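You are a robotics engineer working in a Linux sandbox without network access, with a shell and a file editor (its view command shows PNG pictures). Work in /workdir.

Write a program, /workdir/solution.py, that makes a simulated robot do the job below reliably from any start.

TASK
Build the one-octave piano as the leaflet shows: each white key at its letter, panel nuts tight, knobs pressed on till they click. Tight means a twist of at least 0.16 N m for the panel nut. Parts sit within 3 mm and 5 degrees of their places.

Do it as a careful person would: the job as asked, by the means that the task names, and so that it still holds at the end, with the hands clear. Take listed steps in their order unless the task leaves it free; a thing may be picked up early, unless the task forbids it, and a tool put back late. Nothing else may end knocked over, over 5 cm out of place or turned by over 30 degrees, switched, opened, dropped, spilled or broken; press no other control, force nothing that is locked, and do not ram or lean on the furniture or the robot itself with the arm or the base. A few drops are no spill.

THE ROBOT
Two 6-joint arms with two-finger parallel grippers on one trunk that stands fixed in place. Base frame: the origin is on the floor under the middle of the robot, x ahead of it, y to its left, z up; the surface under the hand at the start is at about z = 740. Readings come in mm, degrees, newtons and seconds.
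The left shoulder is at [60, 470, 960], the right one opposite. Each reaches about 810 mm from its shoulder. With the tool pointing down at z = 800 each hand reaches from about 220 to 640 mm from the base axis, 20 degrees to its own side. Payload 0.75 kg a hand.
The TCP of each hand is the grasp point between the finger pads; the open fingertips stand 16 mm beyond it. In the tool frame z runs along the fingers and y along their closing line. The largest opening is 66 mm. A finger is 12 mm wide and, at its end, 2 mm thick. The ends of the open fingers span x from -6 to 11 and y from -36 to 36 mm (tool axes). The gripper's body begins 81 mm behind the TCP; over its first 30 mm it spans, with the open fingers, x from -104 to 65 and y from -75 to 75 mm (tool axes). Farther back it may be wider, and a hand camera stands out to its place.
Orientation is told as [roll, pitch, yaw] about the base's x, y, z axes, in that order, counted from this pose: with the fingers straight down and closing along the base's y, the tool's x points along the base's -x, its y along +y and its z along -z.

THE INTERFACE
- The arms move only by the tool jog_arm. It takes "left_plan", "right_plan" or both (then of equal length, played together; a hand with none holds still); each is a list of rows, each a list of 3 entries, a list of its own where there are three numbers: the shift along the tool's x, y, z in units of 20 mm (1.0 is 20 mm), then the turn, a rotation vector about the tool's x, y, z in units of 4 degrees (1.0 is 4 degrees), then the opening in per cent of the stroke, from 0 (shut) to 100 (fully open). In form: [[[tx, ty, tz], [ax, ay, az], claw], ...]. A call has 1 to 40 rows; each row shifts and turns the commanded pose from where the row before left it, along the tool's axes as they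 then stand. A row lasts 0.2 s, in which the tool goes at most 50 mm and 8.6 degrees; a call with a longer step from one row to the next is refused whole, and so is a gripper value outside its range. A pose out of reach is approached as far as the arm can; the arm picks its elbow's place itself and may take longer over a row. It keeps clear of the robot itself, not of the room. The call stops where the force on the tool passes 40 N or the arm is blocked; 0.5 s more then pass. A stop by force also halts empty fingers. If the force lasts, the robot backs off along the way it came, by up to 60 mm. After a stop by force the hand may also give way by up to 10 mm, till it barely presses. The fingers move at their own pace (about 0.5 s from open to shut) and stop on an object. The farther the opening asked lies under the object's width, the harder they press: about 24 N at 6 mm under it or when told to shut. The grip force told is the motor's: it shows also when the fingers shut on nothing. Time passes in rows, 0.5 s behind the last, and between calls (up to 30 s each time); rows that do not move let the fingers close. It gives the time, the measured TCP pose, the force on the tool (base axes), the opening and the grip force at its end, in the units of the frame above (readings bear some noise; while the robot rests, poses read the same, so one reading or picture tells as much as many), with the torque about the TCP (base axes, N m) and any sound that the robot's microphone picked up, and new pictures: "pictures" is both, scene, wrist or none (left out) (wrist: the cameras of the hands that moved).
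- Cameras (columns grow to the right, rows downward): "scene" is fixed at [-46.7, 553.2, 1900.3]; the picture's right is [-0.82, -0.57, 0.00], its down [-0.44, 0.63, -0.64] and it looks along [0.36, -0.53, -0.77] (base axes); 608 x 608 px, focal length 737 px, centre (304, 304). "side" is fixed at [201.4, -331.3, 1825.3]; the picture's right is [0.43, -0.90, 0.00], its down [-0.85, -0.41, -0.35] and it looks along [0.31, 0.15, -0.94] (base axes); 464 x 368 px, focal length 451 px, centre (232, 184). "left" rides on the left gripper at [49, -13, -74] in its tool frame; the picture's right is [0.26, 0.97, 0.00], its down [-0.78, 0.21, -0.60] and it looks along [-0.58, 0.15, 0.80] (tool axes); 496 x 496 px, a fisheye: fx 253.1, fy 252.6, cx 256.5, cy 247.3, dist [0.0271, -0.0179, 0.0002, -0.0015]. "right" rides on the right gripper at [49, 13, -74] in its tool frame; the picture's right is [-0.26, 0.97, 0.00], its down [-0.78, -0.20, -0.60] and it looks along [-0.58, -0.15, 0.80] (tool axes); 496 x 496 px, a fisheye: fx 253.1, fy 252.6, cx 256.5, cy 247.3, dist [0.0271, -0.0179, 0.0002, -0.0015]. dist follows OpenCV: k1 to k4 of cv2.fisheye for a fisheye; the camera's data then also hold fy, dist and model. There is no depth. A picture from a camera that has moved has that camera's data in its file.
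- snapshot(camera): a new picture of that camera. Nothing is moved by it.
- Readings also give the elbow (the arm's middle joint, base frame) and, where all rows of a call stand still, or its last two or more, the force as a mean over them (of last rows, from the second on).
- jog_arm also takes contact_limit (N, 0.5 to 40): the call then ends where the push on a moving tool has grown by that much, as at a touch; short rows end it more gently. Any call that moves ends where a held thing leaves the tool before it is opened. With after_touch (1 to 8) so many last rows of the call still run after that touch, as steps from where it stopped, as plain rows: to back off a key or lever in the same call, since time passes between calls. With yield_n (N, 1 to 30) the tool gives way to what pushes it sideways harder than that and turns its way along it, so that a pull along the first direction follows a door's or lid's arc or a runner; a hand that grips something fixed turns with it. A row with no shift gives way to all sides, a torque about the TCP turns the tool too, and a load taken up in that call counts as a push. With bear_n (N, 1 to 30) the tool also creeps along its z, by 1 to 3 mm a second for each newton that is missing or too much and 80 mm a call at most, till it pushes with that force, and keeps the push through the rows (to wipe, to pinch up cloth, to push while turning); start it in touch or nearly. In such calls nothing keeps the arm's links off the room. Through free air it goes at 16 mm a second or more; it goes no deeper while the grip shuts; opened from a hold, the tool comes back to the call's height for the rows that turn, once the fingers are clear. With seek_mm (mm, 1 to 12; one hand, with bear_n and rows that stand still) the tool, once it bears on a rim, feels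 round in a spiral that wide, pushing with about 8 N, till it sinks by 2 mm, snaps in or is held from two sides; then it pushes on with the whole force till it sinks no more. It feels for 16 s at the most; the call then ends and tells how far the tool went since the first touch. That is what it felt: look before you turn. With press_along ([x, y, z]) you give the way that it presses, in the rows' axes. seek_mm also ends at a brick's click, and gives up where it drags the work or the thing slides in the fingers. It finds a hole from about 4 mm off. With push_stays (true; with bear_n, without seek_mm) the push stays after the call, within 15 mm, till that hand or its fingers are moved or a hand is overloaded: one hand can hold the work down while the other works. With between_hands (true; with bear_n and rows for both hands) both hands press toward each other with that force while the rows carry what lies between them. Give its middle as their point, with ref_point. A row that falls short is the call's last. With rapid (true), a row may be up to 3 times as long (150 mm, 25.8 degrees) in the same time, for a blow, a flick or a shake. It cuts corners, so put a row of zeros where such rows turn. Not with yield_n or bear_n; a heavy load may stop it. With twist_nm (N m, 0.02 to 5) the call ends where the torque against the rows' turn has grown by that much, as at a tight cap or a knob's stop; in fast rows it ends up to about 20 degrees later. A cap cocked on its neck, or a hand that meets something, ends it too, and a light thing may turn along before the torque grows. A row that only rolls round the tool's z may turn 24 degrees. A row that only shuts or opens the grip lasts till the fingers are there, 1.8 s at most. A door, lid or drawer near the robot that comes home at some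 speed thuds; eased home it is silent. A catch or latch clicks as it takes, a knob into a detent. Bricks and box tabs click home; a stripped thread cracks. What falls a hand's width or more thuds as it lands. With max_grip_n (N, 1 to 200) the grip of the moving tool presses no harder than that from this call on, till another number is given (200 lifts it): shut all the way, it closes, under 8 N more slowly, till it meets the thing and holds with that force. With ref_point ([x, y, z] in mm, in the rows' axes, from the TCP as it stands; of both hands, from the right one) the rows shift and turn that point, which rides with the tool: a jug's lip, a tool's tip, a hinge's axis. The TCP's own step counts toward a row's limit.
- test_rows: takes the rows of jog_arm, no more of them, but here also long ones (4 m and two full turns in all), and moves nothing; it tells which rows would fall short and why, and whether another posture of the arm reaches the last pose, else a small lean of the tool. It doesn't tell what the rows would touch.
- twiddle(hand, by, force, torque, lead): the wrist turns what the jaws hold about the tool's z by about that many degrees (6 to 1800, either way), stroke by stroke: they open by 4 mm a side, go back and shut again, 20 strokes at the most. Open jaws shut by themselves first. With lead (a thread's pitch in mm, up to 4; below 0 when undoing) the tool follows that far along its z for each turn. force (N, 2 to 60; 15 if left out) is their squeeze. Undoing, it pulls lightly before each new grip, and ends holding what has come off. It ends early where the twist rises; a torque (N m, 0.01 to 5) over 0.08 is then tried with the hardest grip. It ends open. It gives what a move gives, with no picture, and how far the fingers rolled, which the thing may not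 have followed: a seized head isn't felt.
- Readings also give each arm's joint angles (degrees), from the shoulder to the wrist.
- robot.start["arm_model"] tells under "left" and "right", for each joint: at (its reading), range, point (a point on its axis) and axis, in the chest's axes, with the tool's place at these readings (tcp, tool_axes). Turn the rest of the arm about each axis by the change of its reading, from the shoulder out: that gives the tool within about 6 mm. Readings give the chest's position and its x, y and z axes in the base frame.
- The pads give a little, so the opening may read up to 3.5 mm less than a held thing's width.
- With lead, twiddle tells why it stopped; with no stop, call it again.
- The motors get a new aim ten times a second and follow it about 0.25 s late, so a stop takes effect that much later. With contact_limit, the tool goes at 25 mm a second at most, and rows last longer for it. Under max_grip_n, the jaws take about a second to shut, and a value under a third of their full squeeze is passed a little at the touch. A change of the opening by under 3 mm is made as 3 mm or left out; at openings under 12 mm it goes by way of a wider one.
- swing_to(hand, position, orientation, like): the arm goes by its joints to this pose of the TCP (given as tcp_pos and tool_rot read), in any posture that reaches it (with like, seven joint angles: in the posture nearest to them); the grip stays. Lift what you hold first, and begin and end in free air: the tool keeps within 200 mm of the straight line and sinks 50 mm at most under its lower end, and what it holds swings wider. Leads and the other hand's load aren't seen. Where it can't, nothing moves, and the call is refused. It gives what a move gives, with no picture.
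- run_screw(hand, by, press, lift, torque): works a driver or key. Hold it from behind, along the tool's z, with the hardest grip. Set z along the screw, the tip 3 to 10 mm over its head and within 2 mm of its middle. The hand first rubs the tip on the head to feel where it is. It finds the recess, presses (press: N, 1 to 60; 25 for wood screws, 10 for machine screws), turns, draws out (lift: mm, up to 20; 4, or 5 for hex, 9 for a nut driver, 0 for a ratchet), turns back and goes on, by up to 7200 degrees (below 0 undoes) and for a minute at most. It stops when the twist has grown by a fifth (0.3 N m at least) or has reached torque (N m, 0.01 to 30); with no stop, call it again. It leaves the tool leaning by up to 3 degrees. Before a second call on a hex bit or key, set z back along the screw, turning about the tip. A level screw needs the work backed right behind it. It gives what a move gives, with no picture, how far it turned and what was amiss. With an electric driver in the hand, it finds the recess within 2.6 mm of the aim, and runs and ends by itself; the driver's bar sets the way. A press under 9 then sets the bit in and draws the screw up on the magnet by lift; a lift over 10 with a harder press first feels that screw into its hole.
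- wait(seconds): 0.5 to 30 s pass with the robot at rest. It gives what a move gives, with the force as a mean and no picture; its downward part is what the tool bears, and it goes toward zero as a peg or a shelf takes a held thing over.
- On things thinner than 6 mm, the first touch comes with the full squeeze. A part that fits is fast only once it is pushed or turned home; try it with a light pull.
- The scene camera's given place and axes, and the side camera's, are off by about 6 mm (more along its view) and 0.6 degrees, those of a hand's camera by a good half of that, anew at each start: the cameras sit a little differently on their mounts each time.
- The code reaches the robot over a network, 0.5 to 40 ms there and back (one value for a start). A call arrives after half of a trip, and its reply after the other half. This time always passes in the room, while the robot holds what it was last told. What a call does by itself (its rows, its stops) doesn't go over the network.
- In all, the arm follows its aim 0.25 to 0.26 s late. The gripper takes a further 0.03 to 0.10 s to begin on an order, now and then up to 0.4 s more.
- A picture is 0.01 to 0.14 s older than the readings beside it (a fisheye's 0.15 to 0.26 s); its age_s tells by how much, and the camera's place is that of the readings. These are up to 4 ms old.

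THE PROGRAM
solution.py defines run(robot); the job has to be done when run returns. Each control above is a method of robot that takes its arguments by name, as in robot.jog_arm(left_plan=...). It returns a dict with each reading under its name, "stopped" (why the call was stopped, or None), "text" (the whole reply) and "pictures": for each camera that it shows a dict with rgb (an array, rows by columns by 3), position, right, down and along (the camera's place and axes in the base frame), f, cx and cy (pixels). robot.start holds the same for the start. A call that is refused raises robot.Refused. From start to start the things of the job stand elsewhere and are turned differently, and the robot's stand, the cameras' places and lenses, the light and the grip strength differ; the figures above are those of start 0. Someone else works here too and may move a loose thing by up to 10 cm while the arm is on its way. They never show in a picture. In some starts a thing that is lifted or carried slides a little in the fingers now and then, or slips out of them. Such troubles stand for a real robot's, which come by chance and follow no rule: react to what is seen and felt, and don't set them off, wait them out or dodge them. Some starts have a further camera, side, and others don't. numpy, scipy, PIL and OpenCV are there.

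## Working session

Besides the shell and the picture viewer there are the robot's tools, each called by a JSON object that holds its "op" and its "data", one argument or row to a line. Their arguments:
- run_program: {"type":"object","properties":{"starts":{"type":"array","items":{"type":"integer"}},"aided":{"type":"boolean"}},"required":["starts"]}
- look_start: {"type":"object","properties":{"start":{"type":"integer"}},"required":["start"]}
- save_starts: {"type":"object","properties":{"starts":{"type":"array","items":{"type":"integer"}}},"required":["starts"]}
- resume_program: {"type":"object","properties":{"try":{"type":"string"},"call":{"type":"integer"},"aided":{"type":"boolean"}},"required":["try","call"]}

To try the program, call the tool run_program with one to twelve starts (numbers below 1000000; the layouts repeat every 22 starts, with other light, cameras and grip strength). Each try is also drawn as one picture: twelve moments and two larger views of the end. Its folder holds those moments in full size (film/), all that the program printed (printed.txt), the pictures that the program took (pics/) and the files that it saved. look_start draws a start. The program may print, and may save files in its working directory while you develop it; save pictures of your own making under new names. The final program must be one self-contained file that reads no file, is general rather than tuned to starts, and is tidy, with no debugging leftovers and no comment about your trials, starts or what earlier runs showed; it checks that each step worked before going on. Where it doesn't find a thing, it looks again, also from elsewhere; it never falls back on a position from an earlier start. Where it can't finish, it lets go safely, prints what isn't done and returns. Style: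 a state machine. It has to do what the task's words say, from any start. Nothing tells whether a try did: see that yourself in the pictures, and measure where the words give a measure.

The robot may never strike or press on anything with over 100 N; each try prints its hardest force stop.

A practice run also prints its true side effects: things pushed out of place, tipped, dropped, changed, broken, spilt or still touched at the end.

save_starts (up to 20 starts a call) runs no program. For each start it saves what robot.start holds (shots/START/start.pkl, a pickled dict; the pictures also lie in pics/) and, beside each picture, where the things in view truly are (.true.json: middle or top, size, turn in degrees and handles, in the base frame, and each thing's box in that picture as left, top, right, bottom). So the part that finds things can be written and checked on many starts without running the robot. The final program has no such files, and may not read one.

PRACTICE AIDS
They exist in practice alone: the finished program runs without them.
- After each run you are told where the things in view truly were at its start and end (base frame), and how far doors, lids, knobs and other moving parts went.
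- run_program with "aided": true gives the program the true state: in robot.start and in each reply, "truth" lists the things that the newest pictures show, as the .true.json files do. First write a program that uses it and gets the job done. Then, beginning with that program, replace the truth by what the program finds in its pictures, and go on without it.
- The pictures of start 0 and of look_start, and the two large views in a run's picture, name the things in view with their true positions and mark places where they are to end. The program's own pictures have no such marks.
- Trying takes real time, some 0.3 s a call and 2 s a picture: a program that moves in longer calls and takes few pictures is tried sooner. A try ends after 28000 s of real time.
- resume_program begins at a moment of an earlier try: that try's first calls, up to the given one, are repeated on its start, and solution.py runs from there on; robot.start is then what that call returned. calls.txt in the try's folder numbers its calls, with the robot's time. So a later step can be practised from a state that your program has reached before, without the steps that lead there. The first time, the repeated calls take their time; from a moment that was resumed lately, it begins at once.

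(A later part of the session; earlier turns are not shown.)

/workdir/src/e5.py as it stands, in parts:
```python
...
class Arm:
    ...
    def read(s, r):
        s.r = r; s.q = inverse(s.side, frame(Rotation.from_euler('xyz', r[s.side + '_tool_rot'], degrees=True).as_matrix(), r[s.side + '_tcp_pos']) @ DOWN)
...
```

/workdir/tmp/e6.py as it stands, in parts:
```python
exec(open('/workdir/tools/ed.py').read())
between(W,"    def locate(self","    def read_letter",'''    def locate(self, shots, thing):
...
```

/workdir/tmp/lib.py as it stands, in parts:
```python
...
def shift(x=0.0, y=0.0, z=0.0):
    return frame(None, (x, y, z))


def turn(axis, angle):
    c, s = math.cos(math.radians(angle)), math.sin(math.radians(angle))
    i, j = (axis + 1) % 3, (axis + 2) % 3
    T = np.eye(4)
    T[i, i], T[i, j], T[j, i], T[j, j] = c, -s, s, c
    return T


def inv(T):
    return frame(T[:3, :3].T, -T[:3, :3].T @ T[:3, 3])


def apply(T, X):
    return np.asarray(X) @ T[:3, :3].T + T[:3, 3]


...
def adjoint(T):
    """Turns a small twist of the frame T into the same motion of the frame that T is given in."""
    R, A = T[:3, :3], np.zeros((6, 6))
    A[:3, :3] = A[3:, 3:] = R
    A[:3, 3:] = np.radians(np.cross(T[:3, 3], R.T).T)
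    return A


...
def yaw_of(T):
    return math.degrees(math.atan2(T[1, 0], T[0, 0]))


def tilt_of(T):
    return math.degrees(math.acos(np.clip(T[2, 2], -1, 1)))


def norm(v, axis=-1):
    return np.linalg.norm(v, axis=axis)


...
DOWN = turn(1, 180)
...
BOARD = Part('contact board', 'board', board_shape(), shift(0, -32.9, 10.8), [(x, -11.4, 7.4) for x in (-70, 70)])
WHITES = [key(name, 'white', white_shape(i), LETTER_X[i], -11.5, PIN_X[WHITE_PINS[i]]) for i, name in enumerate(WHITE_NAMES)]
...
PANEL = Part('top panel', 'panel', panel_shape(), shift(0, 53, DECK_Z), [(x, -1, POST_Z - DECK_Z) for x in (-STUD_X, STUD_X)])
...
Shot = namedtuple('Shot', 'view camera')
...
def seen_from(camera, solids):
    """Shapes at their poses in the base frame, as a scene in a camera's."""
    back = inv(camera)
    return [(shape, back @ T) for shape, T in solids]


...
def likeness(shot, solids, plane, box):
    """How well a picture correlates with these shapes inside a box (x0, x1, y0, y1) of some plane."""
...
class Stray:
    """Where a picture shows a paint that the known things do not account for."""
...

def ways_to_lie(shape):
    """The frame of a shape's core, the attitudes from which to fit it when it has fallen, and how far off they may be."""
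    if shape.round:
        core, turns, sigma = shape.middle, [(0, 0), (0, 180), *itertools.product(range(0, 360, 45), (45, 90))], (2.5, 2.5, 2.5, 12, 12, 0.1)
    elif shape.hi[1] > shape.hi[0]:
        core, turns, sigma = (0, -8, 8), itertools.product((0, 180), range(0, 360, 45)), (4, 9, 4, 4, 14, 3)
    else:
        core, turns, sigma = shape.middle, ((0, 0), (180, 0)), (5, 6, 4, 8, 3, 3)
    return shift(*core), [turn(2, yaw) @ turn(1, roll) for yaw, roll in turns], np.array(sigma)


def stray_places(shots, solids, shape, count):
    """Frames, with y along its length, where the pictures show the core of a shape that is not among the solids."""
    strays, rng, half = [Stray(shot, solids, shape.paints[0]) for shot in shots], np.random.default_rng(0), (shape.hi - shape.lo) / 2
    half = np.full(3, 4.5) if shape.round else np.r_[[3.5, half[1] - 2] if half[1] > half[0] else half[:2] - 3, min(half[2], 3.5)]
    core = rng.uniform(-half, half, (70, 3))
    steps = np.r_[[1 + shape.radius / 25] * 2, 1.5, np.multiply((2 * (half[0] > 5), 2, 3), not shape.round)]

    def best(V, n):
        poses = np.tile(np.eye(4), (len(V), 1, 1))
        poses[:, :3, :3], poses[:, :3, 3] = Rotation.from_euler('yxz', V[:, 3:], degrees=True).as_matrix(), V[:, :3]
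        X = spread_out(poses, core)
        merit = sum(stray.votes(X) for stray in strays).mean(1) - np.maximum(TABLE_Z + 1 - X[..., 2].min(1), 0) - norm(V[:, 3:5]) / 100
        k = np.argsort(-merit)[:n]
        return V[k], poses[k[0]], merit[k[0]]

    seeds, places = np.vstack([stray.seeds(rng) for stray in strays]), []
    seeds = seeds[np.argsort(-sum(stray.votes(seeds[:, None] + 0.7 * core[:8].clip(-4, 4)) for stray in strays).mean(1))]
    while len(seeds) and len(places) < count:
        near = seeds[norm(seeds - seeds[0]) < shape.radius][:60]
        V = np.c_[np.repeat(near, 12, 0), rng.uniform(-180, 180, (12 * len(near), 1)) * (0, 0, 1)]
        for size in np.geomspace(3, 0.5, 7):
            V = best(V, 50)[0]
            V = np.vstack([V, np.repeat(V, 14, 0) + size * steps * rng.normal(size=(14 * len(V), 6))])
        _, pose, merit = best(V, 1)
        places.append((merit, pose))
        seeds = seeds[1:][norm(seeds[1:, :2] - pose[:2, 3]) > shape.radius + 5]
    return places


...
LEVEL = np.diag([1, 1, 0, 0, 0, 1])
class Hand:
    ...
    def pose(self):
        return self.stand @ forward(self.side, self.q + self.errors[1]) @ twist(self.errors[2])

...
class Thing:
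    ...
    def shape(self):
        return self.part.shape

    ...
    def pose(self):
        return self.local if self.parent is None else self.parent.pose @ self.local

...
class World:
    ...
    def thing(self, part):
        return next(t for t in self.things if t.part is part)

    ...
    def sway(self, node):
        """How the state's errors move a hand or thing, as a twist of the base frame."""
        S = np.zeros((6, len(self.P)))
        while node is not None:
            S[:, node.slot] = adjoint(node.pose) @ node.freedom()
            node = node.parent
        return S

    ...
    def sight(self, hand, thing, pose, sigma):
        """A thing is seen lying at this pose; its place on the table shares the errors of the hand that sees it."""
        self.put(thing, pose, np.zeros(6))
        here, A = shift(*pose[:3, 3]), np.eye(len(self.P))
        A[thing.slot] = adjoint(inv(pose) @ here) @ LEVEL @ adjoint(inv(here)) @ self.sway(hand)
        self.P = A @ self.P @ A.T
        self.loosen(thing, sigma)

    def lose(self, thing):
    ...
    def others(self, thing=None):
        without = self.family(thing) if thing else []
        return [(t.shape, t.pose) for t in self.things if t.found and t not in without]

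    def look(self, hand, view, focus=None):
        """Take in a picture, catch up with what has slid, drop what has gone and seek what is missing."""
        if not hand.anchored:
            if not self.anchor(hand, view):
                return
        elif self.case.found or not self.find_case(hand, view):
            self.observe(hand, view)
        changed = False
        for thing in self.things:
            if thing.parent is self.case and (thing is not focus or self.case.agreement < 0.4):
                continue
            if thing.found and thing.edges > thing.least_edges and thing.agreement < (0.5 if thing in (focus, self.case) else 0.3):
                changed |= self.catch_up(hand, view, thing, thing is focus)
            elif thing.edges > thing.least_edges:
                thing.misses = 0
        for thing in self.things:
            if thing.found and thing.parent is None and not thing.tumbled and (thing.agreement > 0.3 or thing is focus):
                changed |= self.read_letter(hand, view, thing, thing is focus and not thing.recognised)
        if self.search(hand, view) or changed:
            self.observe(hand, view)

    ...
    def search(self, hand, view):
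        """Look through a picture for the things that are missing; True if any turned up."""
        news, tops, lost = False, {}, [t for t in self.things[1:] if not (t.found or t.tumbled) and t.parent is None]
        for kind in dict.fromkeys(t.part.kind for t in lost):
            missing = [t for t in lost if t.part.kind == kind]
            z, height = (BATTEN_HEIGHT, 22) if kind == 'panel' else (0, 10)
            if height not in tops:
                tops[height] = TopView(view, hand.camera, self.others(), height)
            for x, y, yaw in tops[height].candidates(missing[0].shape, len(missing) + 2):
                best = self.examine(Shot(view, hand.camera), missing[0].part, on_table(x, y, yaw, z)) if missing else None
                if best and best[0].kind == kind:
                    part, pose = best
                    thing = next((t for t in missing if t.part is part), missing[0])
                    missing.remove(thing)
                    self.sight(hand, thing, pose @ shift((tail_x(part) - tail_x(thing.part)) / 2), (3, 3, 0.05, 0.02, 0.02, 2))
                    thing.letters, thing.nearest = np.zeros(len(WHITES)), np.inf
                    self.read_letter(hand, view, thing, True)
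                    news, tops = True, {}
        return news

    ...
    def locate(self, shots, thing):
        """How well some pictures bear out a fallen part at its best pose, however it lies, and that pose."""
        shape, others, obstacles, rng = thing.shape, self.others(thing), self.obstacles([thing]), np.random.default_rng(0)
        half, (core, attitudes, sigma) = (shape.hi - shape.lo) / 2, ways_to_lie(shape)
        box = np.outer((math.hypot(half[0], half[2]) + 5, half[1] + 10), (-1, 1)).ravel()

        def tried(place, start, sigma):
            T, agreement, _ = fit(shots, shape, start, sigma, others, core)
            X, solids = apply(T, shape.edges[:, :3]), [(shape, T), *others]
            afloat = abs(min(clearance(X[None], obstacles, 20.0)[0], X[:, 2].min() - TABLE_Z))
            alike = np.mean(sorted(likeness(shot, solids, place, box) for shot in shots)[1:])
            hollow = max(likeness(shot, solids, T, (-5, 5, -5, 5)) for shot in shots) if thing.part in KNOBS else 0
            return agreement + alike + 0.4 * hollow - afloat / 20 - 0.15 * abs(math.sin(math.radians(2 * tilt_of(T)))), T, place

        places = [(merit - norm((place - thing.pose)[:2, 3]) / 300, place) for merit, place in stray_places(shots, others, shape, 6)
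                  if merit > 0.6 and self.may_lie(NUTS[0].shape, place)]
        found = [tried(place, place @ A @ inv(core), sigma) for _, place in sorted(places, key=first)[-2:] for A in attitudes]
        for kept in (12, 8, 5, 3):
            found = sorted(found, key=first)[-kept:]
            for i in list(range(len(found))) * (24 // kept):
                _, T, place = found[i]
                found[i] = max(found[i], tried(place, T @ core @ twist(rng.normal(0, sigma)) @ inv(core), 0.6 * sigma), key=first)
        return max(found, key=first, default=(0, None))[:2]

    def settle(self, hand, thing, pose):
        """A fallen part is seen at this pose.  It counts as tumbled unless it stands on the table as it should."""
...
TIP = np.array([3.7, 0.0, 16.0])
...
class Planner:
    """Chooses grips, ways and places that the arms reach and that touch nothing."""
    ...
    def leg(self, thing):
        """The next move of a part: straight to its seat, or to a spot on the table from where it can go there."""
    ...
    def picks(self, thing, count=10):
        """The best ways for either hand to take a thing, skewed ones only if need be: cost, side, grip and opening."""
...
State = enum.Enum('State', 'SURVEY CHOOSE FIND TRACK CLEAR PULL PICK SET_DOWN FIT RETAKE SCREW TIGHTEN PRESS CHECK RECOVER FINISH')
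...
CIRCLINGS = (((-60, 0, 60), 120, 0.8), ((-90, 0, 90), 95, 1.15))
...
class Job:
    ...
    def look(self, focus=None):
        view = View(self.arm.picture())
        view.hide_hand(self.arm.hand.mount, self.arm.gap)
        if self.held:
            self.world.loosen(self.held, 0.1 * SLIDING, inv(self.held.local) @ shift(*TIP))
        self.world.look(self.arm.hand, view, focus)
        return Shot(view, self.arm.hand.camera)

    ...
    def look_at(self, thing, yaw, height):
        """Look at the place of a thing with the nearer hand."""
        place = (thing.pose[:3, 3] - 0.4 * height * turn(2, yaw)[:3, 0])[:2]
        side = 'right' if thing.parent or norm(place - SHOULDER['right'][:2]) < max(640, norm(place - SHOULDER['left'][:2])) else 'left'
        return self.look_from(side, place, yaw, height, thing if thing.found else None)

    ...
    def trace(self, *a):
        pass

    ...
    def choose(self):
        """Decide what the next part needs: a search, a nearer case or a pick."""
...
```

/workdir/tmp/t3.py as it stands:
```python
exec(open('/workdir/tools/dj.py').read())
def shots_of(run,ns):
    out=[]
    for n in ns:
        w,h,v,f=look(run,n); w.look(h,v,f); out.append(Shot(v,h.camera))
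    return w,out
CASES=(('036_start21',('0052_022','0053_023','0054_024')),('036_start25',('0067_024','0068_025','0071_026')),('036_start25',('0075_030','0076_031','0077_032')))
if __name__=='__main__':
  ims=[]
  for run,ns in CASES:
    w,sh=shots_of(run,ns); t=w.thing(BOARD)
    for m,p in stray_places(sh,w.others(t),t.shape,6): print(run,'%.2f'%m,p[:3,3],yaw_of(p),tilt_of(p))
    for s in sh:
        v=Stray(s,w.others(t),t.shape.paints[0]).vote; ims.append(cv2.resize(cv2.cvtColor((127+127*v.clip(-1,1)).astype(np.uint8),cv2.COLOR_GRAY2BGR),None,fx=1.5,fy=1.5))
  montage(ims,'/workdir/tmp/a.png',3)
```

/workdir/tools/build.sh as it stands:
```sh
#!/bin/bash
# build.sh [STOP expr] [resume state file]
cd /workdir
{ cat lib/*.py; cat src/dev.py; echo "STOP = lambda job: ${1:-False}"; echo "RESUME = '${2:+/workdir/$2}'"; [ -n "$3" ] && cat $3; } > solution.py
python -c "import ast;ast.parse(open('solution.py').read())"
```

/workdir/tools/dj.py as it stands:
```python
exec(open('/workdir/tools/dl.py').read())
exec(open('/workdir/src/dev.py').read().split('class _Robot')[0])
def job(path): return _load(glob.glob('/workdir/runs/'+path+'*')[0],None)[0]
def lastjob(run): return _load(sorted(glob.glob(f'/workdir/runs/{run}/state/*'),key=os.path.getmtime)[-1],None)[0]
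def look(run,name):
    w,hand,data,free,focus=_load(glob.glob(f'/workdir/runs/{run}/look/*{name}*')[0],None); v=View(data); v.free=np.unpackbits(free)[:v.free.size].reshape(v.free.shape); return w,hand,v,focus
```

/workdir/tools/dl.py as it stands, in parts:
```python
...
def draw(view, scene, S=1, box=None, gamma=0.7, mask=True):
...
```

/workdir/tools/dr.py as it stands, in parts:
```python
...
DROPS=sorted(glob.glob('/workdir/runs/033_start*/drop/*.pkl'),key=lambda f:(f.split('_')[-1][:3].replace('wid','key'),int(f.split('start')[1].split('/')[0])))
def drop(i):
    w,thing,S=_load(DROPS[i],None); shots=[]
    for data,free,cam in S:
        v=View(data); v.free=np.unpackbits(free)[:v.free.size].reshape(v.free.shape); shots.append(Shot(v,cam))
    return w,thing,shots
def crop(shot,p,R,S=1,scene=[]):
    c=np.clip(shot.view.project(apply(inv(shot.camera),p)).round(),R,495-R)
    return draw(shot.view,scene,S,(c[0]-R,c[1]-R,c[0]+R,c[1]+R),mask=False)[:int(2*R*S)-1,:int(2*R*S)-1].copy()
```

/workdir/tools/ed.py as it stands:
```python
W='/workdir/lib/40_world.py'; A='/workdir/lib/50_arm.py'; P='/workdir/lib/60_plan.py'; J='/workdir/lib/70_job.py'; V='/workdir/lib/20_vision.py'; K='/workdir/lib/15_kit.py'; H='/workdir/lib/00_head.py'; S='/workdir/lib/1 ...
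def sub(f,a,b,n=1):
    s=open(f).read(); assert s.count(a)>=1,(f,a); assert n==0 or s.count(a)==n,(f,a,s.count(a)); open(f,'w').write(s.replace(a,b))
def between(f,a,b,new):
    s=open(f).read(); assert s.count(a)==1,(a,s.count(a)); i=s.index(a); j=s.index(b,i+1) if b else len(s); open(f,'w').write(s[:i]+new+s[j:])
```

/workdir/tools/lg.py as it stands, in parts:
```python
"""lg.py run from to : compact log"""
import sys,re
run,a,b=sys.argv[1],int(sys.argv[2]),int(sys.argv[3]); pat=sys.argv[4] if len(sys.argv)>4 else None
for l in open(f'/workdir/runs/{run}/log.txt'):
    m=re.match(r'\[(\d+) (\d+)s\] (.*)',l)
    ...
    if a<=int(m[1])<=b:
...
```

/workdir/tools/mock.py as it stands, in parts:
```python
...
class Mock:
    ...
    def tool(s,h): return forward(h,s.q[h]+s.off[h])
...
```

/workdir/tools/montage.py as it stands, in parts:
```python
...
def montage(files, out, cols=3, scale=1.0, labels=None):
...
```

View /workdir/tmp/a.png

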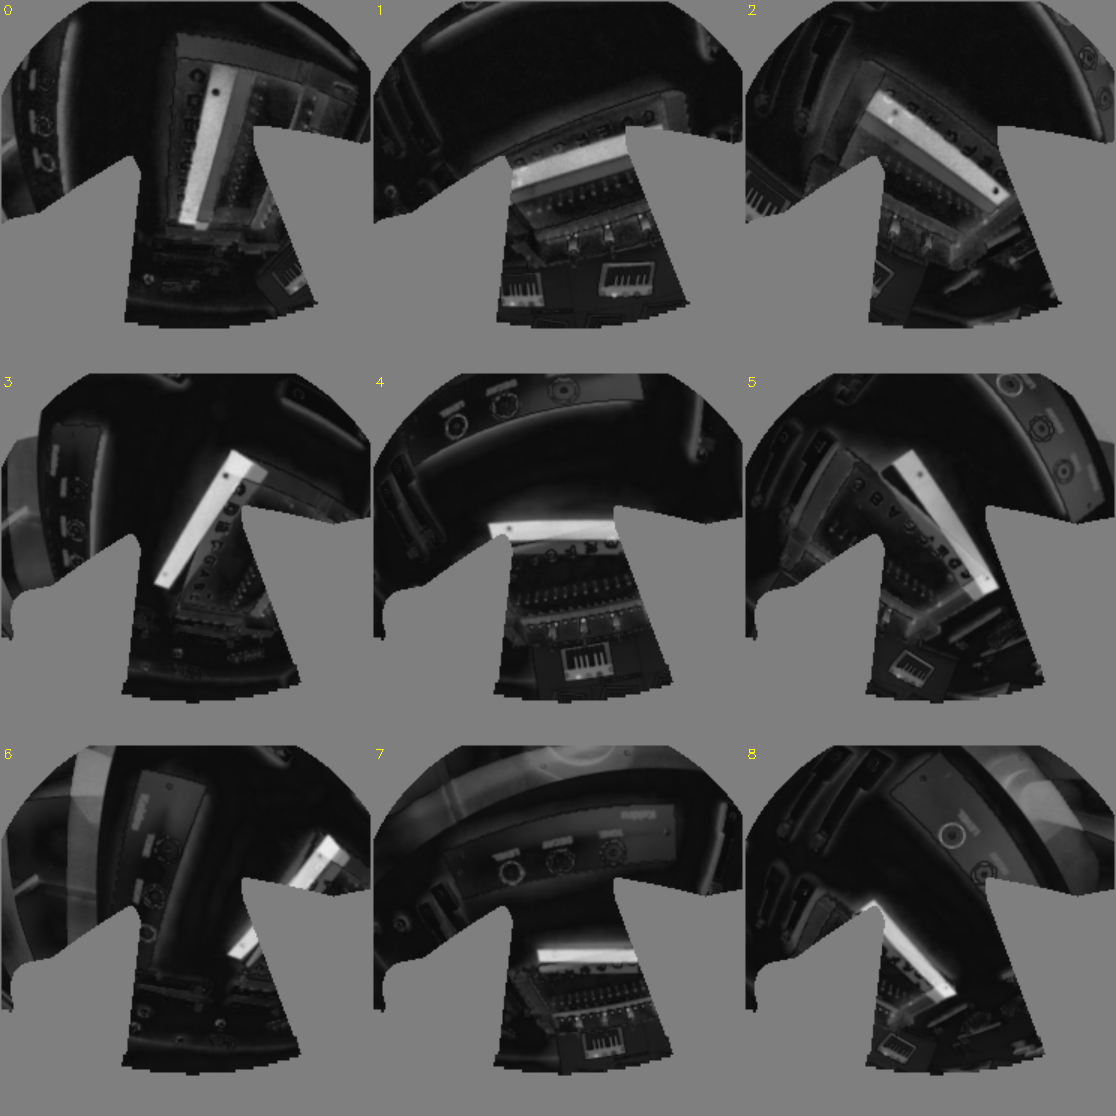

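```bash
cd /workdir; cat > tmp/e.py <<'E'
exec(open('/workdir/tools/ed.py').read())
between(V,"def ways_to_lie(shape):","def stray_places",'''def ways_to_lie(shape):
    """The frame and half sizes of a core that has the shape's main paint; the attitudes from which to fit it, and how far off they may be."""
    if shape.round:
        core, half, sigma = shape.middle, (4.5, 4.5, 4.5), (2.5, 2.5, 2.5, 12, 12, 0.1)
        turns = (0, 0), (0, 180), *itertools.product(range(0, 360, 45), (45, 90))
    elif shape.hi[1] > shape.hi[0]:
        core, half, sigma = (0, -8, 8), (3.5, shape.hi[1] - 2, 3.5), (4, 9, 4, 4, 14, 3)
        turns = itertools.product((0, 180), range(0, 360, 45))
    else:
        core, half = ((0, -8.4, 1.5), (91, 9, 0.5)) if shape is BOARD.shape else (shape.middle, (115, 26, 3.5))
        turns, sigma = itertools.product((0, 180), (-3, 0, 3)), (5, 5, 4, 8, 3, 3)
    return shift(*core), np.array(half), [turn(2, yaw) @ turn(1, roll) for yaw, roll in turns], np.array(sigma)


''')
sub(V,'''    strays, rng, half = [Stray(shot, solids, shape.paints[0]) for shot in shots], np.random.default_rng(0), (shape.hi - shape.lo) / 2
    half = np.full(3, 4.5) if shape.round else np.r_[[3.5, half[1] - 2] if half[1] > half[0] else half[:2] - 3, min(half[2], 3.5)]
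''','''    strays, rng, half = [Stray(shot, solids, shape.paints[0]) for shot in shots], np.random.default_rng(0), ways_to_lie(shape)[1]
''')
sub(W,"half, (core, attitudes, sigma) = (shape.hi - shape.lo) / 2, ways_to_lie(shape)","half, (core, _, attitudes, sigma) = (shape.hi - shape.lo) / 2, ways_to_lie(shape)")
E
python tmp/e.py; cat > tmp/t4.py <<'E'
exec(open('/workdir/tmp/t3.py').read().split("if __name__")[0])
ims=[]
for run,ns in CASES:
    w,sh=shots_of(run,ns); t=w.thing(BOARD)
    for m,p in stray_places(sh,w.others(t),t.shape,6): print('  ','%.2f'%m,p[:3,3],yaw_of(p),tilt_of(p))
    t0=time.time(); s,T=w.locate(sh,t); print(run,s,T[:3,3],yaw_of(T),tilt_of(T),time.time()-t0)
    for x in sh: ims.append(draw(x.view,seen_from(x.camera,[(t.shape,T)]),1,(0,40,496,370),mask=False))
    w.settle(w.hands['right'],t,T); leg=Planner(w).leg(t); print(t.tumbled, leg and (apply(leg.grip.tool,TIP),leg.opening,leg.spot))
montage(ims,'/workdir/tmp/a.png',3)
E
python tmp/t4.py
```

```text
   0.79 [ 512.6  -139.    759.29] 94.4858814197433 3.0746964599214675
   0.67 [ 511.27 -104.95  753.39] -84.84740073058452 4.828270869860579
   0.59 [ 518.41 -179.73  754.51] 94.6787045190935 3.7574899603190683
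036_start21 1.5160195886040457 [ 522.01 -131.46  755.77] -85.92629562321655 3.656997877819013 18.365935564041138
True (array([0.  , 8.9 , 3.87]), np.float64(24.4), None)
   1.25 [ 513.54 -147.91  757.81] 78.70725448571575 8.264372192942535
   0.92 [ 516.65 -125.63  760.46] -103.60964846497997 1.1407213879877833
036_start25 1.6196836997962814 [ 519.55 -145.27  762.57] -102.43239536719163 4.163659267933738 18.693319082260132
True (array([0.  , 8.9 , 3.87]), np.float64(24.4), None)
   1.26 [ 510.09 -141.55  764.5 ] 76.11591483096221 3.0401926234848515
   0.56 [ 490.96 -165.37  782.22] 73.38174064563422 4.892633000760526
   0.79 [ 522.67 -115.29  759.01] -107.5165286895635 4.484650426023405
036_start25 1.1115885012135889 [ 519.9  -144.52  762.35] -102.52717282291876 4.140017610263385 15.298672437667847
True (array([0.  , 8.9 , 3.87]), np.float64(24.4), None)
```

View /workdir/tmp/a.png

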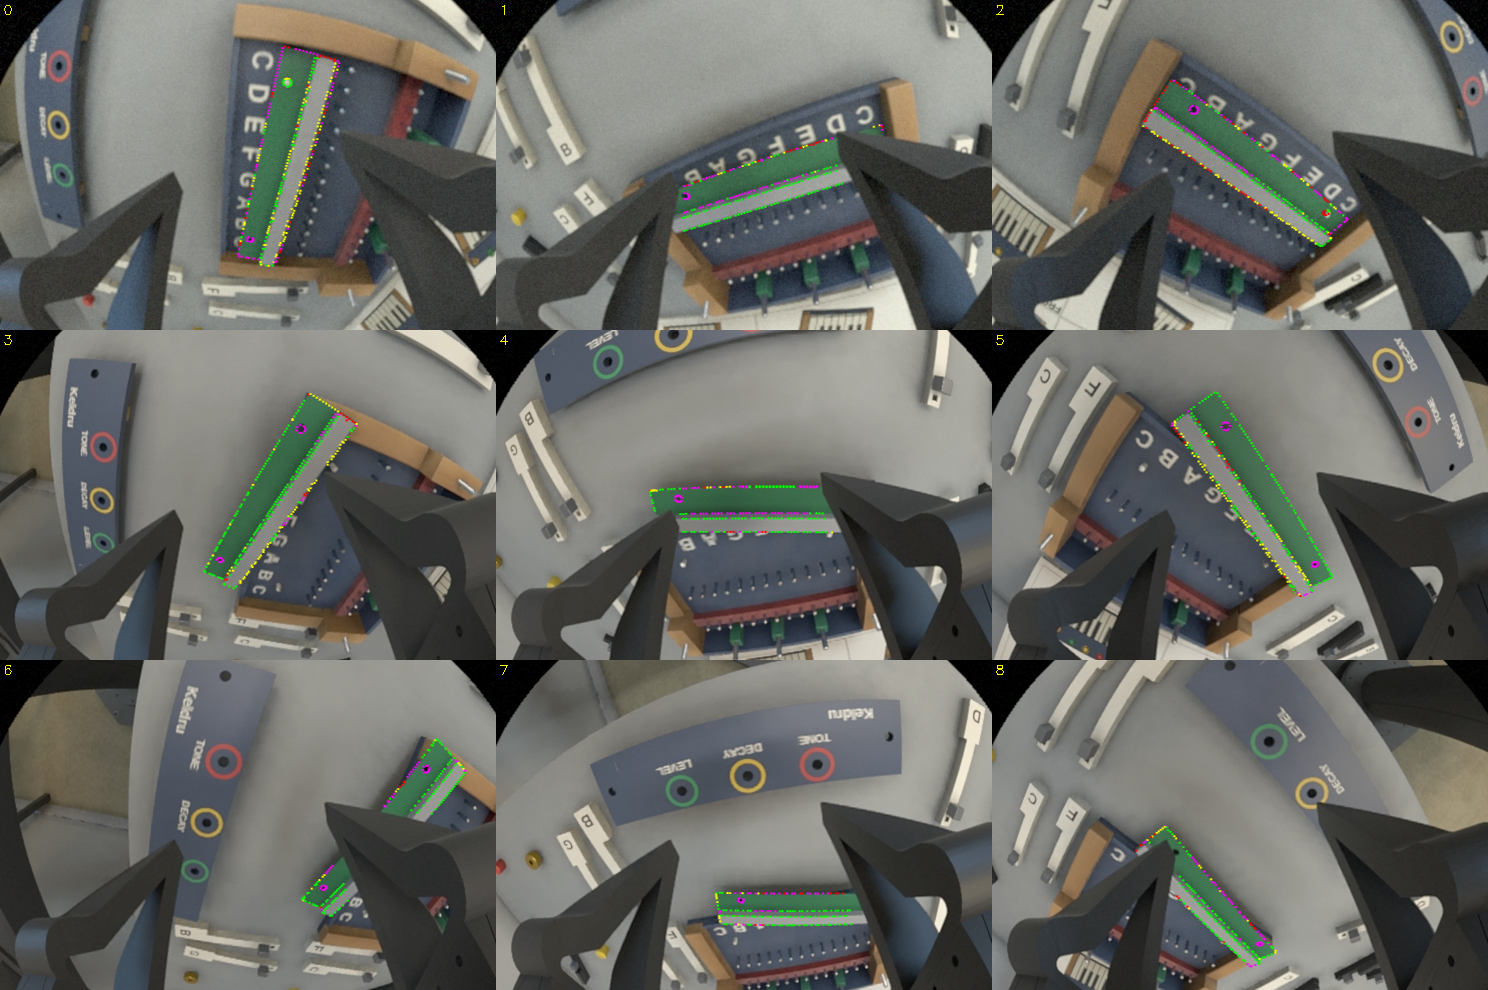

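```bash
cd /workdir; cat > tmp/e.py <<'E'
exec(open('/workdir/tools/ed.py').read())
sub(W,"if merit > 0.6 and self.may_lie","if merit > (0.3 if thing.part in (BOARD, PANEL) else 0.6) and self.may_lie")
E
python tmp/e.py; grep -l "DROP top panel" runs/03*/log.txt; grep -h -A14 "DROP top panel" runs/036*/log.txt | grep -v "look\|CALL" | cut -c1-160; grep -h "left the tool" -B8 runs/0[23]*/log.txt | grep -o "\(FIT\|SET_DOWN\) [a-zA-Z]* *[a-zA-Z]*" | sort | uniq -c; python tools/lg.py 036_start23 0 2000 'DROP|TRACK|located|TROUBLE|FINISH|RECOVER|PLAN|CLEAR' | cut -c1-200 | tail -14
```

```text
runs/036_start22/log.txt
[711 1587s] DROP top panel right angle 11 [ 444.91 -192.51  814.72]
[713 1591s]    TROUBLE practice drop
[713 1591s] RECOVER top panel 
[715 1595s] TRACK top panel 
[718 1614s]    located 1.5599009770060144 (array([ 444.08, -190.63,  783.86]), 0.08089311718712525, -96.14625135517697)
[718 1614s] CLEAR top panel 
[718 1614s] PICK top panel right tip [0.  0.  1.2] lean -0 head 0 span 58 open 70 
[723 1639s]    down [-0.71 -0.71  0.71]
[725 1643s] FIT top panel 
      1 FIT black key
      1 FIT contact board
      1 FIT key A
      1 FIT key C
      3 FIT key D
      2 FIT key F
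      2 FIT left nut
      1 FIT right nut
      1 SET_DOWN black key
      3 SET_DOWN key A
      1 SET_DOWN key F
250 RECOVER key A 
252 TRACK key A 
256  located 1.7 (array([410.3 , -59.4, 740.0]), 0.2, 84.3)
364 DROP black key 1 right angle 12 [459.4 -119.5 797.6]
366  TROUBLE practice drop
366 RECOVER black key 1 
368 TRACK black key 1 
371  located 1.2 (array([475.2 , -124.5, 775.4]), 173.9, 94.8)
374  located 1.4 (array([477.8, -152.4, 774.8]), 178.7, 96.1)
374 CLEAR black key 1 
375 CLEAR black key 1 
378 CLEAR black key 1 
379 CLEAR black key 1 
379 FINISH black key 1 
```

```bash
cd /workdir; ls runs/036_start23/look | tail -14 | tr '\n' ' '; cat > tmp/t5.py <<'E'
exec(open('/workdir/tmp/t3.py').read().split("if __name__")[0])
import os
run='036_start23'; ns=[n[:-4] for n in sorted(os.listdir(f'/workdir/runs/{run}/look')) if 369<=int(n[:4])<=374]
w,sh=shots_of(run,ns); j=job(run+'/state/0374_CLEAR'); t=j.thing; print(t.pose, j.world.case.pose)
ims=[draw(x.view,seen_from(x.camera,[(t.shape,t.pose)]),1,(0,40,496,400),mask=False) for x in sh]
montage(ims,'/workdir/tmp/a.png',3)
E
python tmp/t5.py
```

```text
0344_085.pkl 0350_086.pkl 0354_087.pkl 0355_088.pkl 0368_089.pkl 0369_090.pkl 0370_091.pkl 0371_092.pkl 0372_093.pkl 0373_094.pkl 0374_095.pkl 0375_096.pkl 0378_097.pkl 0379_098.pkl [[  -0.11    0.99   -0.01  477.76]
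 [   0.99    0.11   -0.02 -152.38]
 [  -0.02   -0.01   -1.    774.78]
 [   0.      0.      0.      1.  ]] [[   0.1     1.     -0.    473.94]
 [  -1.      0.1    -0.   -198.26]
 [  -0.      0.      1.    739.8 ]
 [   0.      0.      0.      1.  ]]
```

View /workdir/tmp/a.png

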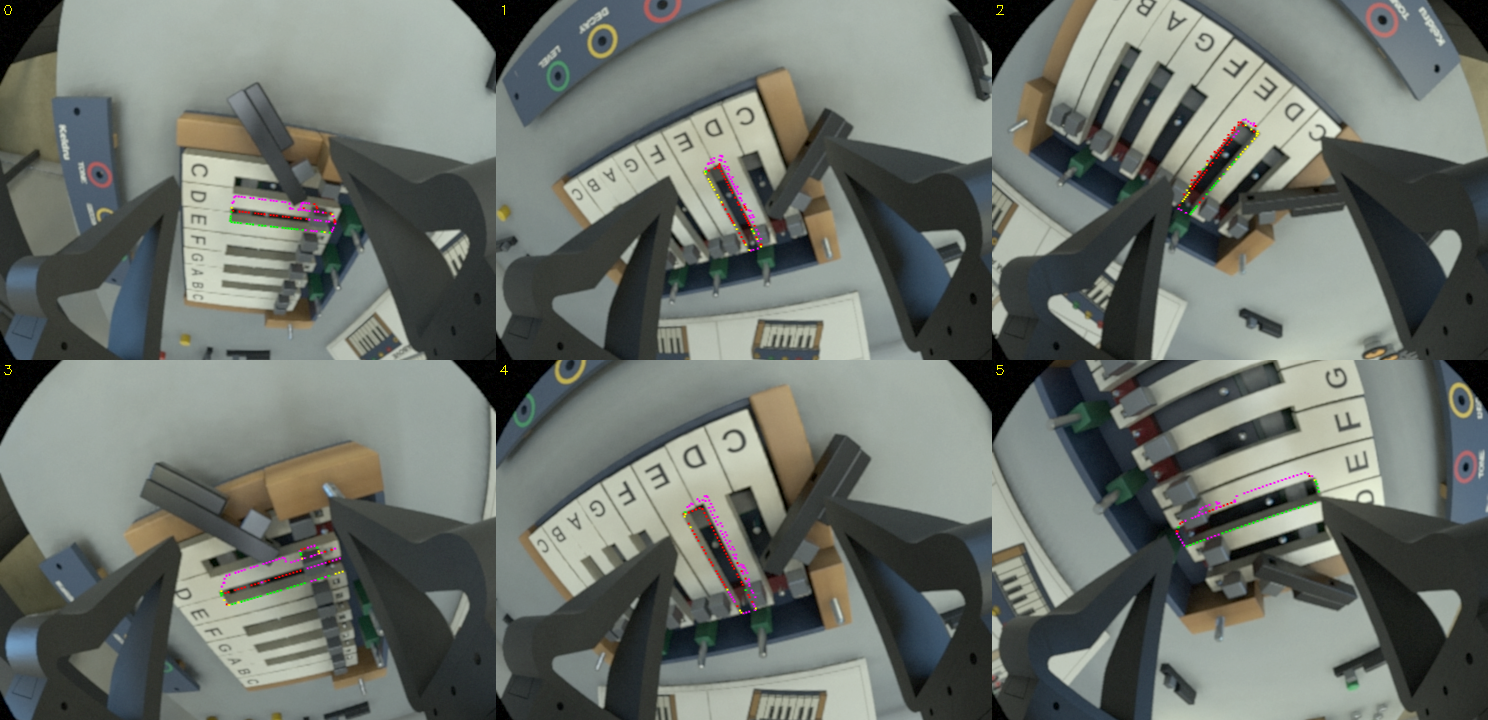

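```bash
cd /workdir; cat tools/dr.py; ls tools tmp/*.pkl; sed -n 1,60p tools/lo.py 2>/dev/null
```

```text
exec(open('/workdir/tools/dj.py').read())
DROPS=sorted(glob.glob('/workdir/runs/033_start*/drop/*.pkl'),key=lambda f:(f.split('_')[-1][:3].replace('wid','key'),int(f.split('start')[1].split('/')[0])))
def drop(i):
    w,thing,S=_load(DROPS[i],None); shots=[]
    for data,free,cam in S:
        v=View(data); v.free=np.unpackbits(free)[:v.free.size].reshape(v.free.shape); shots.append(Shot(v,cam))
    return w,thing,shots
def crop(shot,p,R,S=1,scene=[]):
    c=np.clip(shot.view.project(apply(inv(shot.camera),p)).round(),R,495-R)
    return draw(shot.view,scene,S,(c[0]-R,c[1]-R,c[0]+R,c[1]+R),mask=False)[:int(2*R*S)-1,:int(2*R*S)-1].copy()
tmp/bk.pkl
tmp/c3.pkl
tmp/c4.pkl
tmp/casefit.pkl
tmp/finger.pkl
tmp/k1.pkl
tmp/k5.pkl
tmp/lo.pkl
tmp/m1.pkl
tmp/mounts.pkl
tmp/rows.pkl
tmp/s4.pkl
tmp/seatedblack.pkl

tools:
a1.py
ag.py
ag2.py
ba.py
ba0.py
ba1.py
ba2.py
bk.py
build.sh
c1.py
c2.py
c3.py
c4.py
c5.py
chk_fk.py
crop.py
det.py
dj.py
dl.py
dr.py
dv.py
ed.py
fin.py
fric.py
ih.py
k1.py
k2.py
k3.py
k4.py
k5.py
k6.py
lay.py
lg.py
lo.py
lv.py
m1.py
m2.py
mock.py
models.py
montage.py
mt.py
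mv.py
ortho.py
p1.py
p2.py
plot.py
q1.py
q2.py
q3.py
q4.py
q5.py
rg.py
rp.py
s1.py
s2.py
s3.py
s4.py
s5.py
s6.py
sg.py
sg2.py
sl.py
st.py
t1.py
t2.py
v.py
vv.py
w1.py
why.py
x38.py
exec(open('/workdir/tools/dr.py').read())
import multiprocessing as mp
def one(i):
    w,t,sh=drop(i); t0=time.process_time()
    F=[(f[0],*f[3],0,f[2]) for f in w.locate(sh,t)]
    if not F: return i,'none',None
    f=F[0]; T=f[-1]; alt=next((g for g in F if norm(g[-1][:3,2]-T[:3,2])>0.6 or (not t.shape.round and norm(g[-1][:3,1]-T[:3,1])>0.6) or norm((g[-1]-T)[:3,3])>25),None)
    s='%d %s %.0fs sc %.2f ag %.2f/%d lk %.2f gap %.1f%.0s tilt %.0f z %.0f d %.0f'%(i,t.part.name[:9],time.process_time()-t0,*f[:6],tilt_of(T),apply(T,t.shape.middle)[2]-740,norm((T-t.pose)[:2,3]))
    if alt: s+=' | alt %.2f (%.2f %.2f %.1f) tilt %.0f'%(alt[0],alt[1],alt[3],alt[4],tilt_of(alt[-1]))
    return i,s,T
ids=[int(a) for a in sys.argv[1:]] or range(len(DROPS))
with mp.Pool(2) as p: R=p.map(one,ids,1)
for r in R:
    m=re.search(r'sc (\S+).*alt (\S+)',r[1])
    if len(sys.argv)>1 or float(re.search(r"sc (\S+)",r[1])[1])<1.5 or m and float(m[1])-float(m[2])<0.15: print(r[1])
old=pickle.load(open('/workdir/tmp/lo.pkl','rb')) if os.path.exists('/workdir/tmp/lo.pkl') else {}
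old.update({r[0]:r[2] for r in R}); pickle.dump(old,open('/workdir/tmp/lo.pkl','wb'))
```

```bash
cd /workdir; cat > tmp/e.py <<'E'
exec(open('/workdir/tools/ed.py').read())
sub(W,'''        def tried(place, start, sigma):
''','''        def tried(place, bare, start, sigma):
''')
sub(W,'''            alike = np.mean(sorted(likeness(shot, solids, place, box) for shot in shots)[1:])
''','''            alike = np.clip([likeness(shot, solids, place, box) for shot in shots], bare, 1)
            alike = np.mean(np.sort(np.sqrt((alike ** 2 - bare ** 2) / (1 - bare ** 2)))[1:])
''')
sub(W,"tilt_of(T)))), T, place\n","tilt_of(T)))), T, place, bare\n")
sub(W,'''        found = [tried(place, place @ A @ inv(core), sigma) for _, place in sorted(places, key=first)[-2:] for A in attitudes]
''','''        places = [(place, np.clip([likeness(shot, others, place, box) for shot in shots], 0, 0.95)) for _, place in sorted(places, key=first)[-2:]]
        found = [tried(place, bare, place @ A @ inv(core), sigma) for place, bare in places for A in attitudes]
''')
sub(W,'''                _, T, place = found[i]
                found[i] = max(found[i], tried(place, T''','''                _, T, *place = found[i]
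                found[i] = max(found[i], tried(*place, T''')
sub(W,'''        """How well some pictures bear out a fallen part at its best pose, however it lies, and that pose."""''','''        """How much better some pictures are explained with a fallen part at its best pose, however it lies; and that pose."""''')
E
python tmp/e.py; cat > tools/lo2.py <<'E'
"""locate regression: 033 drops (reference lo.pkl) and the TRACK calls of later runs"""
exec(open('/workdir/tools/dr.py').read())
import multiprocessing as mp
L=pickle.load(open('/workdir/tmp/lo.pkl','rb'))
SETS=[('d',i) for i in range(len(DROPS))]
for d in sorted(glob.glob('/workdir/runs/03[4-9]_start*')+glob.glob('/workdir/runs/04*_start*')):
    looks=[]; part=None
    for l in open(d+'/log.txt'):
        m=re.search(r'\] look (\d+_\d+)',l)
        if m: looks.append(m[1])
        m=re.search(r'located (\S+) (?:\(array\(\[(.*?)\]\), (\S+), (\S+)\))?',l)
        if m and (m[2] or 0): SETS.append((os.path.basename(d),looks[-3:],float(m[1]),np.array(eval(m[2].replace('. ,','.,'))),float(m[3]),float(m[4])))
def load(i):
    s=SETS[i]
    if s[0]=='d':
        w,t,sh=drop(s[1]); T=L[s[1]]; return w,t,sh,'d%d'%s[1],(None if T is None else (0,T[:3,3],tilt_of(T)))
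    sh=[]
    for n in s[1]:
        w,h,v,f=look(s[0],n); w.look(h,v,f); sh.append(Shot(v,h.camera))
    t=next(t for t in w.things if t.tumbled and not t.found)
    return w,t,sh,s[0][:3]+'_'+s[0].split('start')[1]+'/'+s[1][-1][:4],(s[2],s[3],s[4])
def one(i):
    w,t,sh,name,ref=load(i); t0=time.process_time(); sc,T=w.locate(sh,t)
    if T is None: return i,'%d %s %s none'%(i,name,t.part.name),1
    d=norm(T[:3,3]-ref[1]) if ref else -1; dt=tilt_of(T)-ref[2] if ref else 0
    return i,'%d %s %s %.2f (was %.2f) moved %.0f tilt %.0f (%+.0f) z %.0f %.0fs'%(i,name,t.part.name[:9],sc,ref[0] if ref else 0,d,tilt_of(T),dt,apply(T,t.shape.middle)[2]-740,time.process_time()-t0),sc<1.3 or d>4 or abs(dt)>12
if __name__=='__main__':
    ids=[int(a) for a in sys.argv[1:]] or range(len(SETS)); print(len(SETS))
    with mp.Pool(2) as p:
        for i,s,flag in p.imap(one,ids):
            if flag or len(sys.argv)>1: print(s,flush=True)
E
timeout 570 python tools/lo2.py > tmp/lo2.txt 2>&1; cat tmp/lo2.txt
```

```text
181
7 d7 black key 1.26 (was 0.00) moved 0 tilt 63 (-1) z 12 12s
15 d15 green kno 1.60 (was 0.00) moved 16 tilt 89 (-2) z 10 7s
21 d21 key F 1.60 (was 0.00) moved 61 tilt 1 (-1) z 13 13s
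46 d46 left nut none
55 d55 yellow kn 1.10 (was 0.00) moved 14 tilt 79 (-13) z 11 6s
```

```bash
cd /workdir; cat > tmp/t6.py <<'E'
exec(open('/workdir/tools/lo2.py').read().split("if __name__")[0])
ims=[]
for i in map(int,sys.argv[1:]):
    w,t,sh,name,ref=load(i); sc,T=w.locate(sh,t); R=40 if t.shape.round else 100
    old=L[SETS[i][1]] if SETS[i][0]=='d' else None
    print(i,name,sc,T[:3,3],tilt_of(T),yaw_of(T),ref, old is not None and yaw_of(old))
    p=apply(T,t.shape.middle)
    ims+=[crop(s,p,R,124/R) for s in sh]+[crop(s,p,R,124/R,seen_from(s.camera,[(t.shape,T)])) for s in sh]
montage(ims,'/workdir/tmp/a.png',6)
E
python tmp/t6.py 15 21 55
```

```text
15 d15 1.6012626796187035 [446.59 246.65 749.3 ] 88.5568090509073 83.99711617678562 (0, array([454.9 , 260.2 , 748.91]), 90.28176426452723) 133.90100941781438
21 d21 1.5987734256119663 [ 600.36 -351.86  740.34] 0.8093273906246112 -97.99387913211916 (0, array([ 594.51, -290.88,  740.3 ]), 1.666521706975056) -103.99987020995667
55 d55 1.1047786806342965 [ 692.27 -298.55  749.17] 79.21233165555114 151.23509188753013 (0, array([ 680.97, -290.48,  749.25]), 92.22862199729883) 173.81463792202797
```

View /workdir/tmp/a.png

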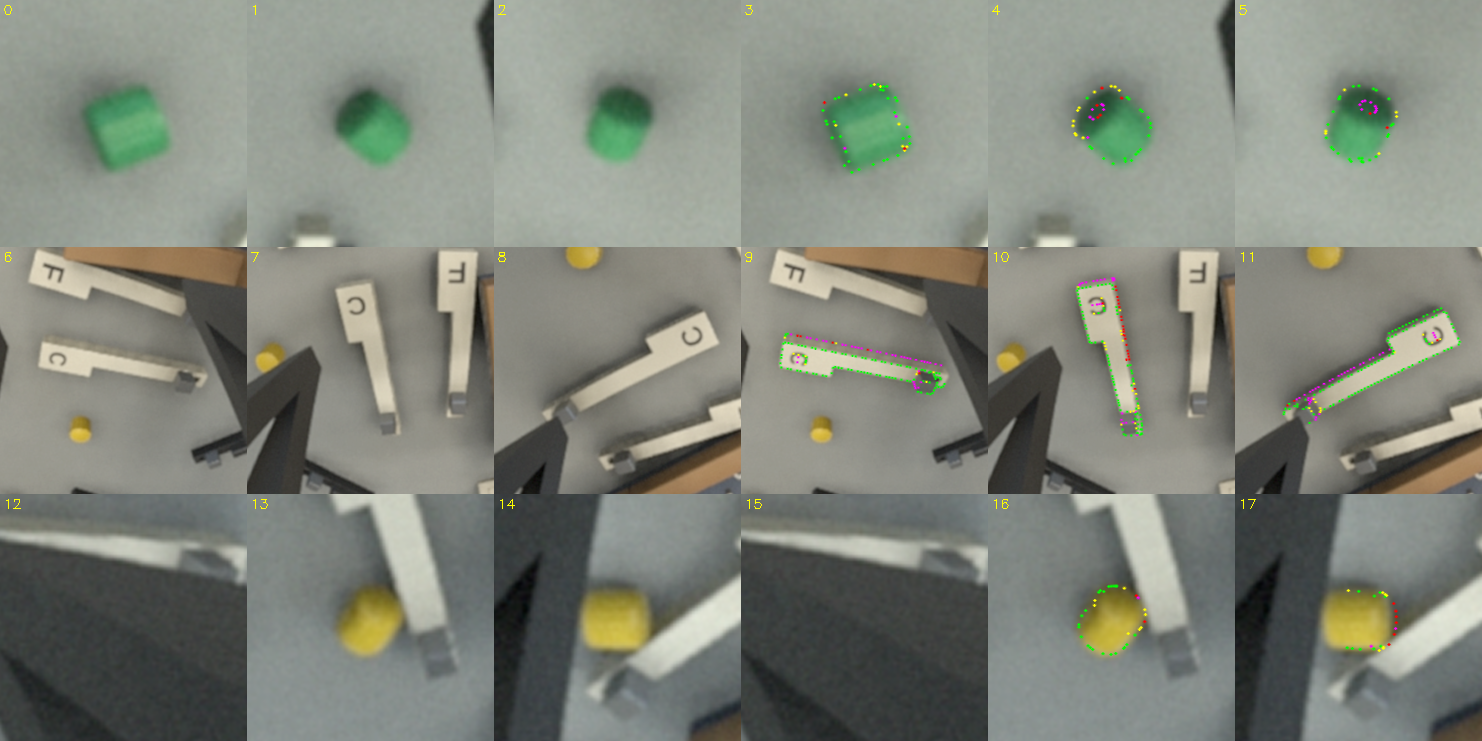

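```bash
cd /workdir; cat > tmp/e.py <<'E'
exec(open('/workdir/tools/ed.py').read())
sub(W,'''        A[thing.slot] = adjoint(inv(pose) @ here) @ LEVEL @ adjoint(inv(here)) @ self.sway(hand)
        self.P = A @ self.P @ A.T
''','''        A[thing.slot] = adjoint(inv(pose) @ here) @ LEVEL @ adjoint(inv(here)) @ self.sway(hand)
        self.P = A @ self.P @ A.T
        thing.letters, thing.nearest = np.zeros(len(WHITES)), np.inf
''')
sub(W,'''                    thing.letters, thing.nearest = np.zeros(len(WHITES)), np.inf
                    self.read_letter''','''                    self.read_letter''')
E
python tmp/e.py; sed -i 's/if flag or len(sys.argv)>1: print/if flag or 1<len(sys.argv)<12: print/' tools/lo2.py; timeout 575 python tools/lo2.py $(seq 100 180) > tmp/lo2.txt 2>&1; cat tmp/lo2.txt
```

```text
181
156 036_23/0371 black key 1.27 (was 1.23) moved 42 tilt 97 (-77) z 34 19s
157 036_23/0374 black key 1.21 (was 1.44) moved 65 tilt 96 (-83) z 35 21s
179 036_25/0077 contact b 1.11 (was 1.10) moved 0 tilt 4 (+0) z 27 15s
180 036_25/0099 contact b 1.41 (was 1.13) moved 26 tilt 4 (+4) z 28 11s
```

```bash
cd /workdir; python tmp/t6.py 156 157; cat > tmp/t7.py <<'E'
exec(open('/workdir/tools/lo2.py').read().split("if __name__")[0])
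w,t,sh,name,ref=load(157); sc,T=w.locate(sh,t); w.settle(w.hands['right'],t,T); pl=Planner(w); t0=time.time()
print(len(pl.picks(t,300))); leg=pl.leg(t); print(leg and (leg.side,apply(leg.grip.tool,TIP),tilt_of(T@leg.grip.tool@DOWN),leg.grip.width,leg.opening,leg.spot[:3,3],tilt_of(leg.spot)),time.time()-t0)
E
python tmp/t7.py
```

```text
156 036_23/0371 1.268016782258867 [443.16 -97.27 775.79] 96.87485509239731 98.0772927808854 (1.2275081945606212, array([ 475.2 , -124.51,  775.43]), 173.90853969531344) False
157 036_23/0374 1.2060541088243568 [443.21 -97.88 776.33] 95.7868852388153 102.83167043333364 (1.4420169061160846, array([ 477.76, -152.38,  774.78]), 178.65425599787426) False
112
('right', array([-2.85, -8.  , 11.1 ]), 10.615439455337738, np.float64(22.2), np.float64(34.2), array([315.  ,   0.  , 745.85]), 90.0) 6.2381672859191895
```

View /workdir/tmp/a.png

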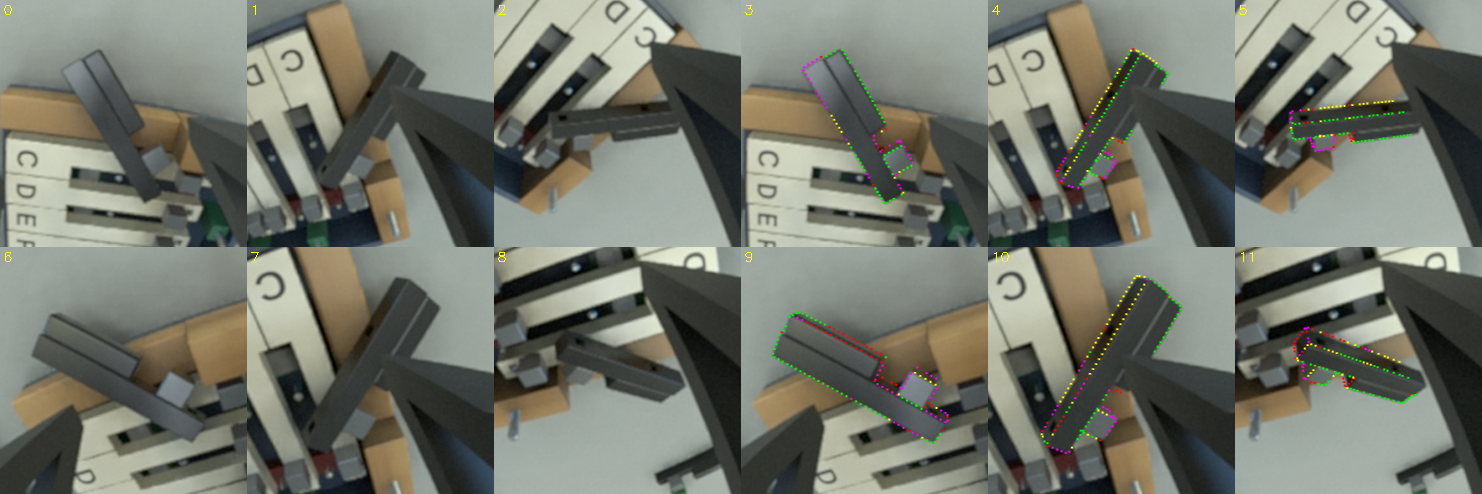

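```bash
cd /workdir; cat > tmp/e.py <<'E'
exec(open('/workdir/tools/ed.py').read())
between(J,"        thing.tumbled = True\n        for pose in places:","    def choose(self):",'''        thing.tumbled, sightings = True, []
        for pose in places:
            for yaws, height, least in CIRCLINGS:
                thing.local = pose
                score, pose = world.locate([self.look_at(thing, yaw, height) for yaw in yaws], thing)
                self.trace('located', score, None if pose is None else (pose[:3, 3], tilt_of(pose), yaw_of(pose)))
                sightings.append((score, pose))
                if score < least:
                    break
                if least > 1 or (score > 1.5 and not thing.shape.round):
                    world.settle(self.arm.hand, thing, pose)
                    return State.CHOOSE
        score, pose = max(sightings, key=first)
        if score < 0.9:
            return State.FINISH
        world.settle(self.arm.hand, thing, pose)
        return State.CHOOSE

''')
E
python tmp/e.py; tools/build.sh "_R.clock>4500" "" src/drop2.py; df -h /workdir | tail -1
```

```text
/dev/vda        252G   18G   64G  23% /
```

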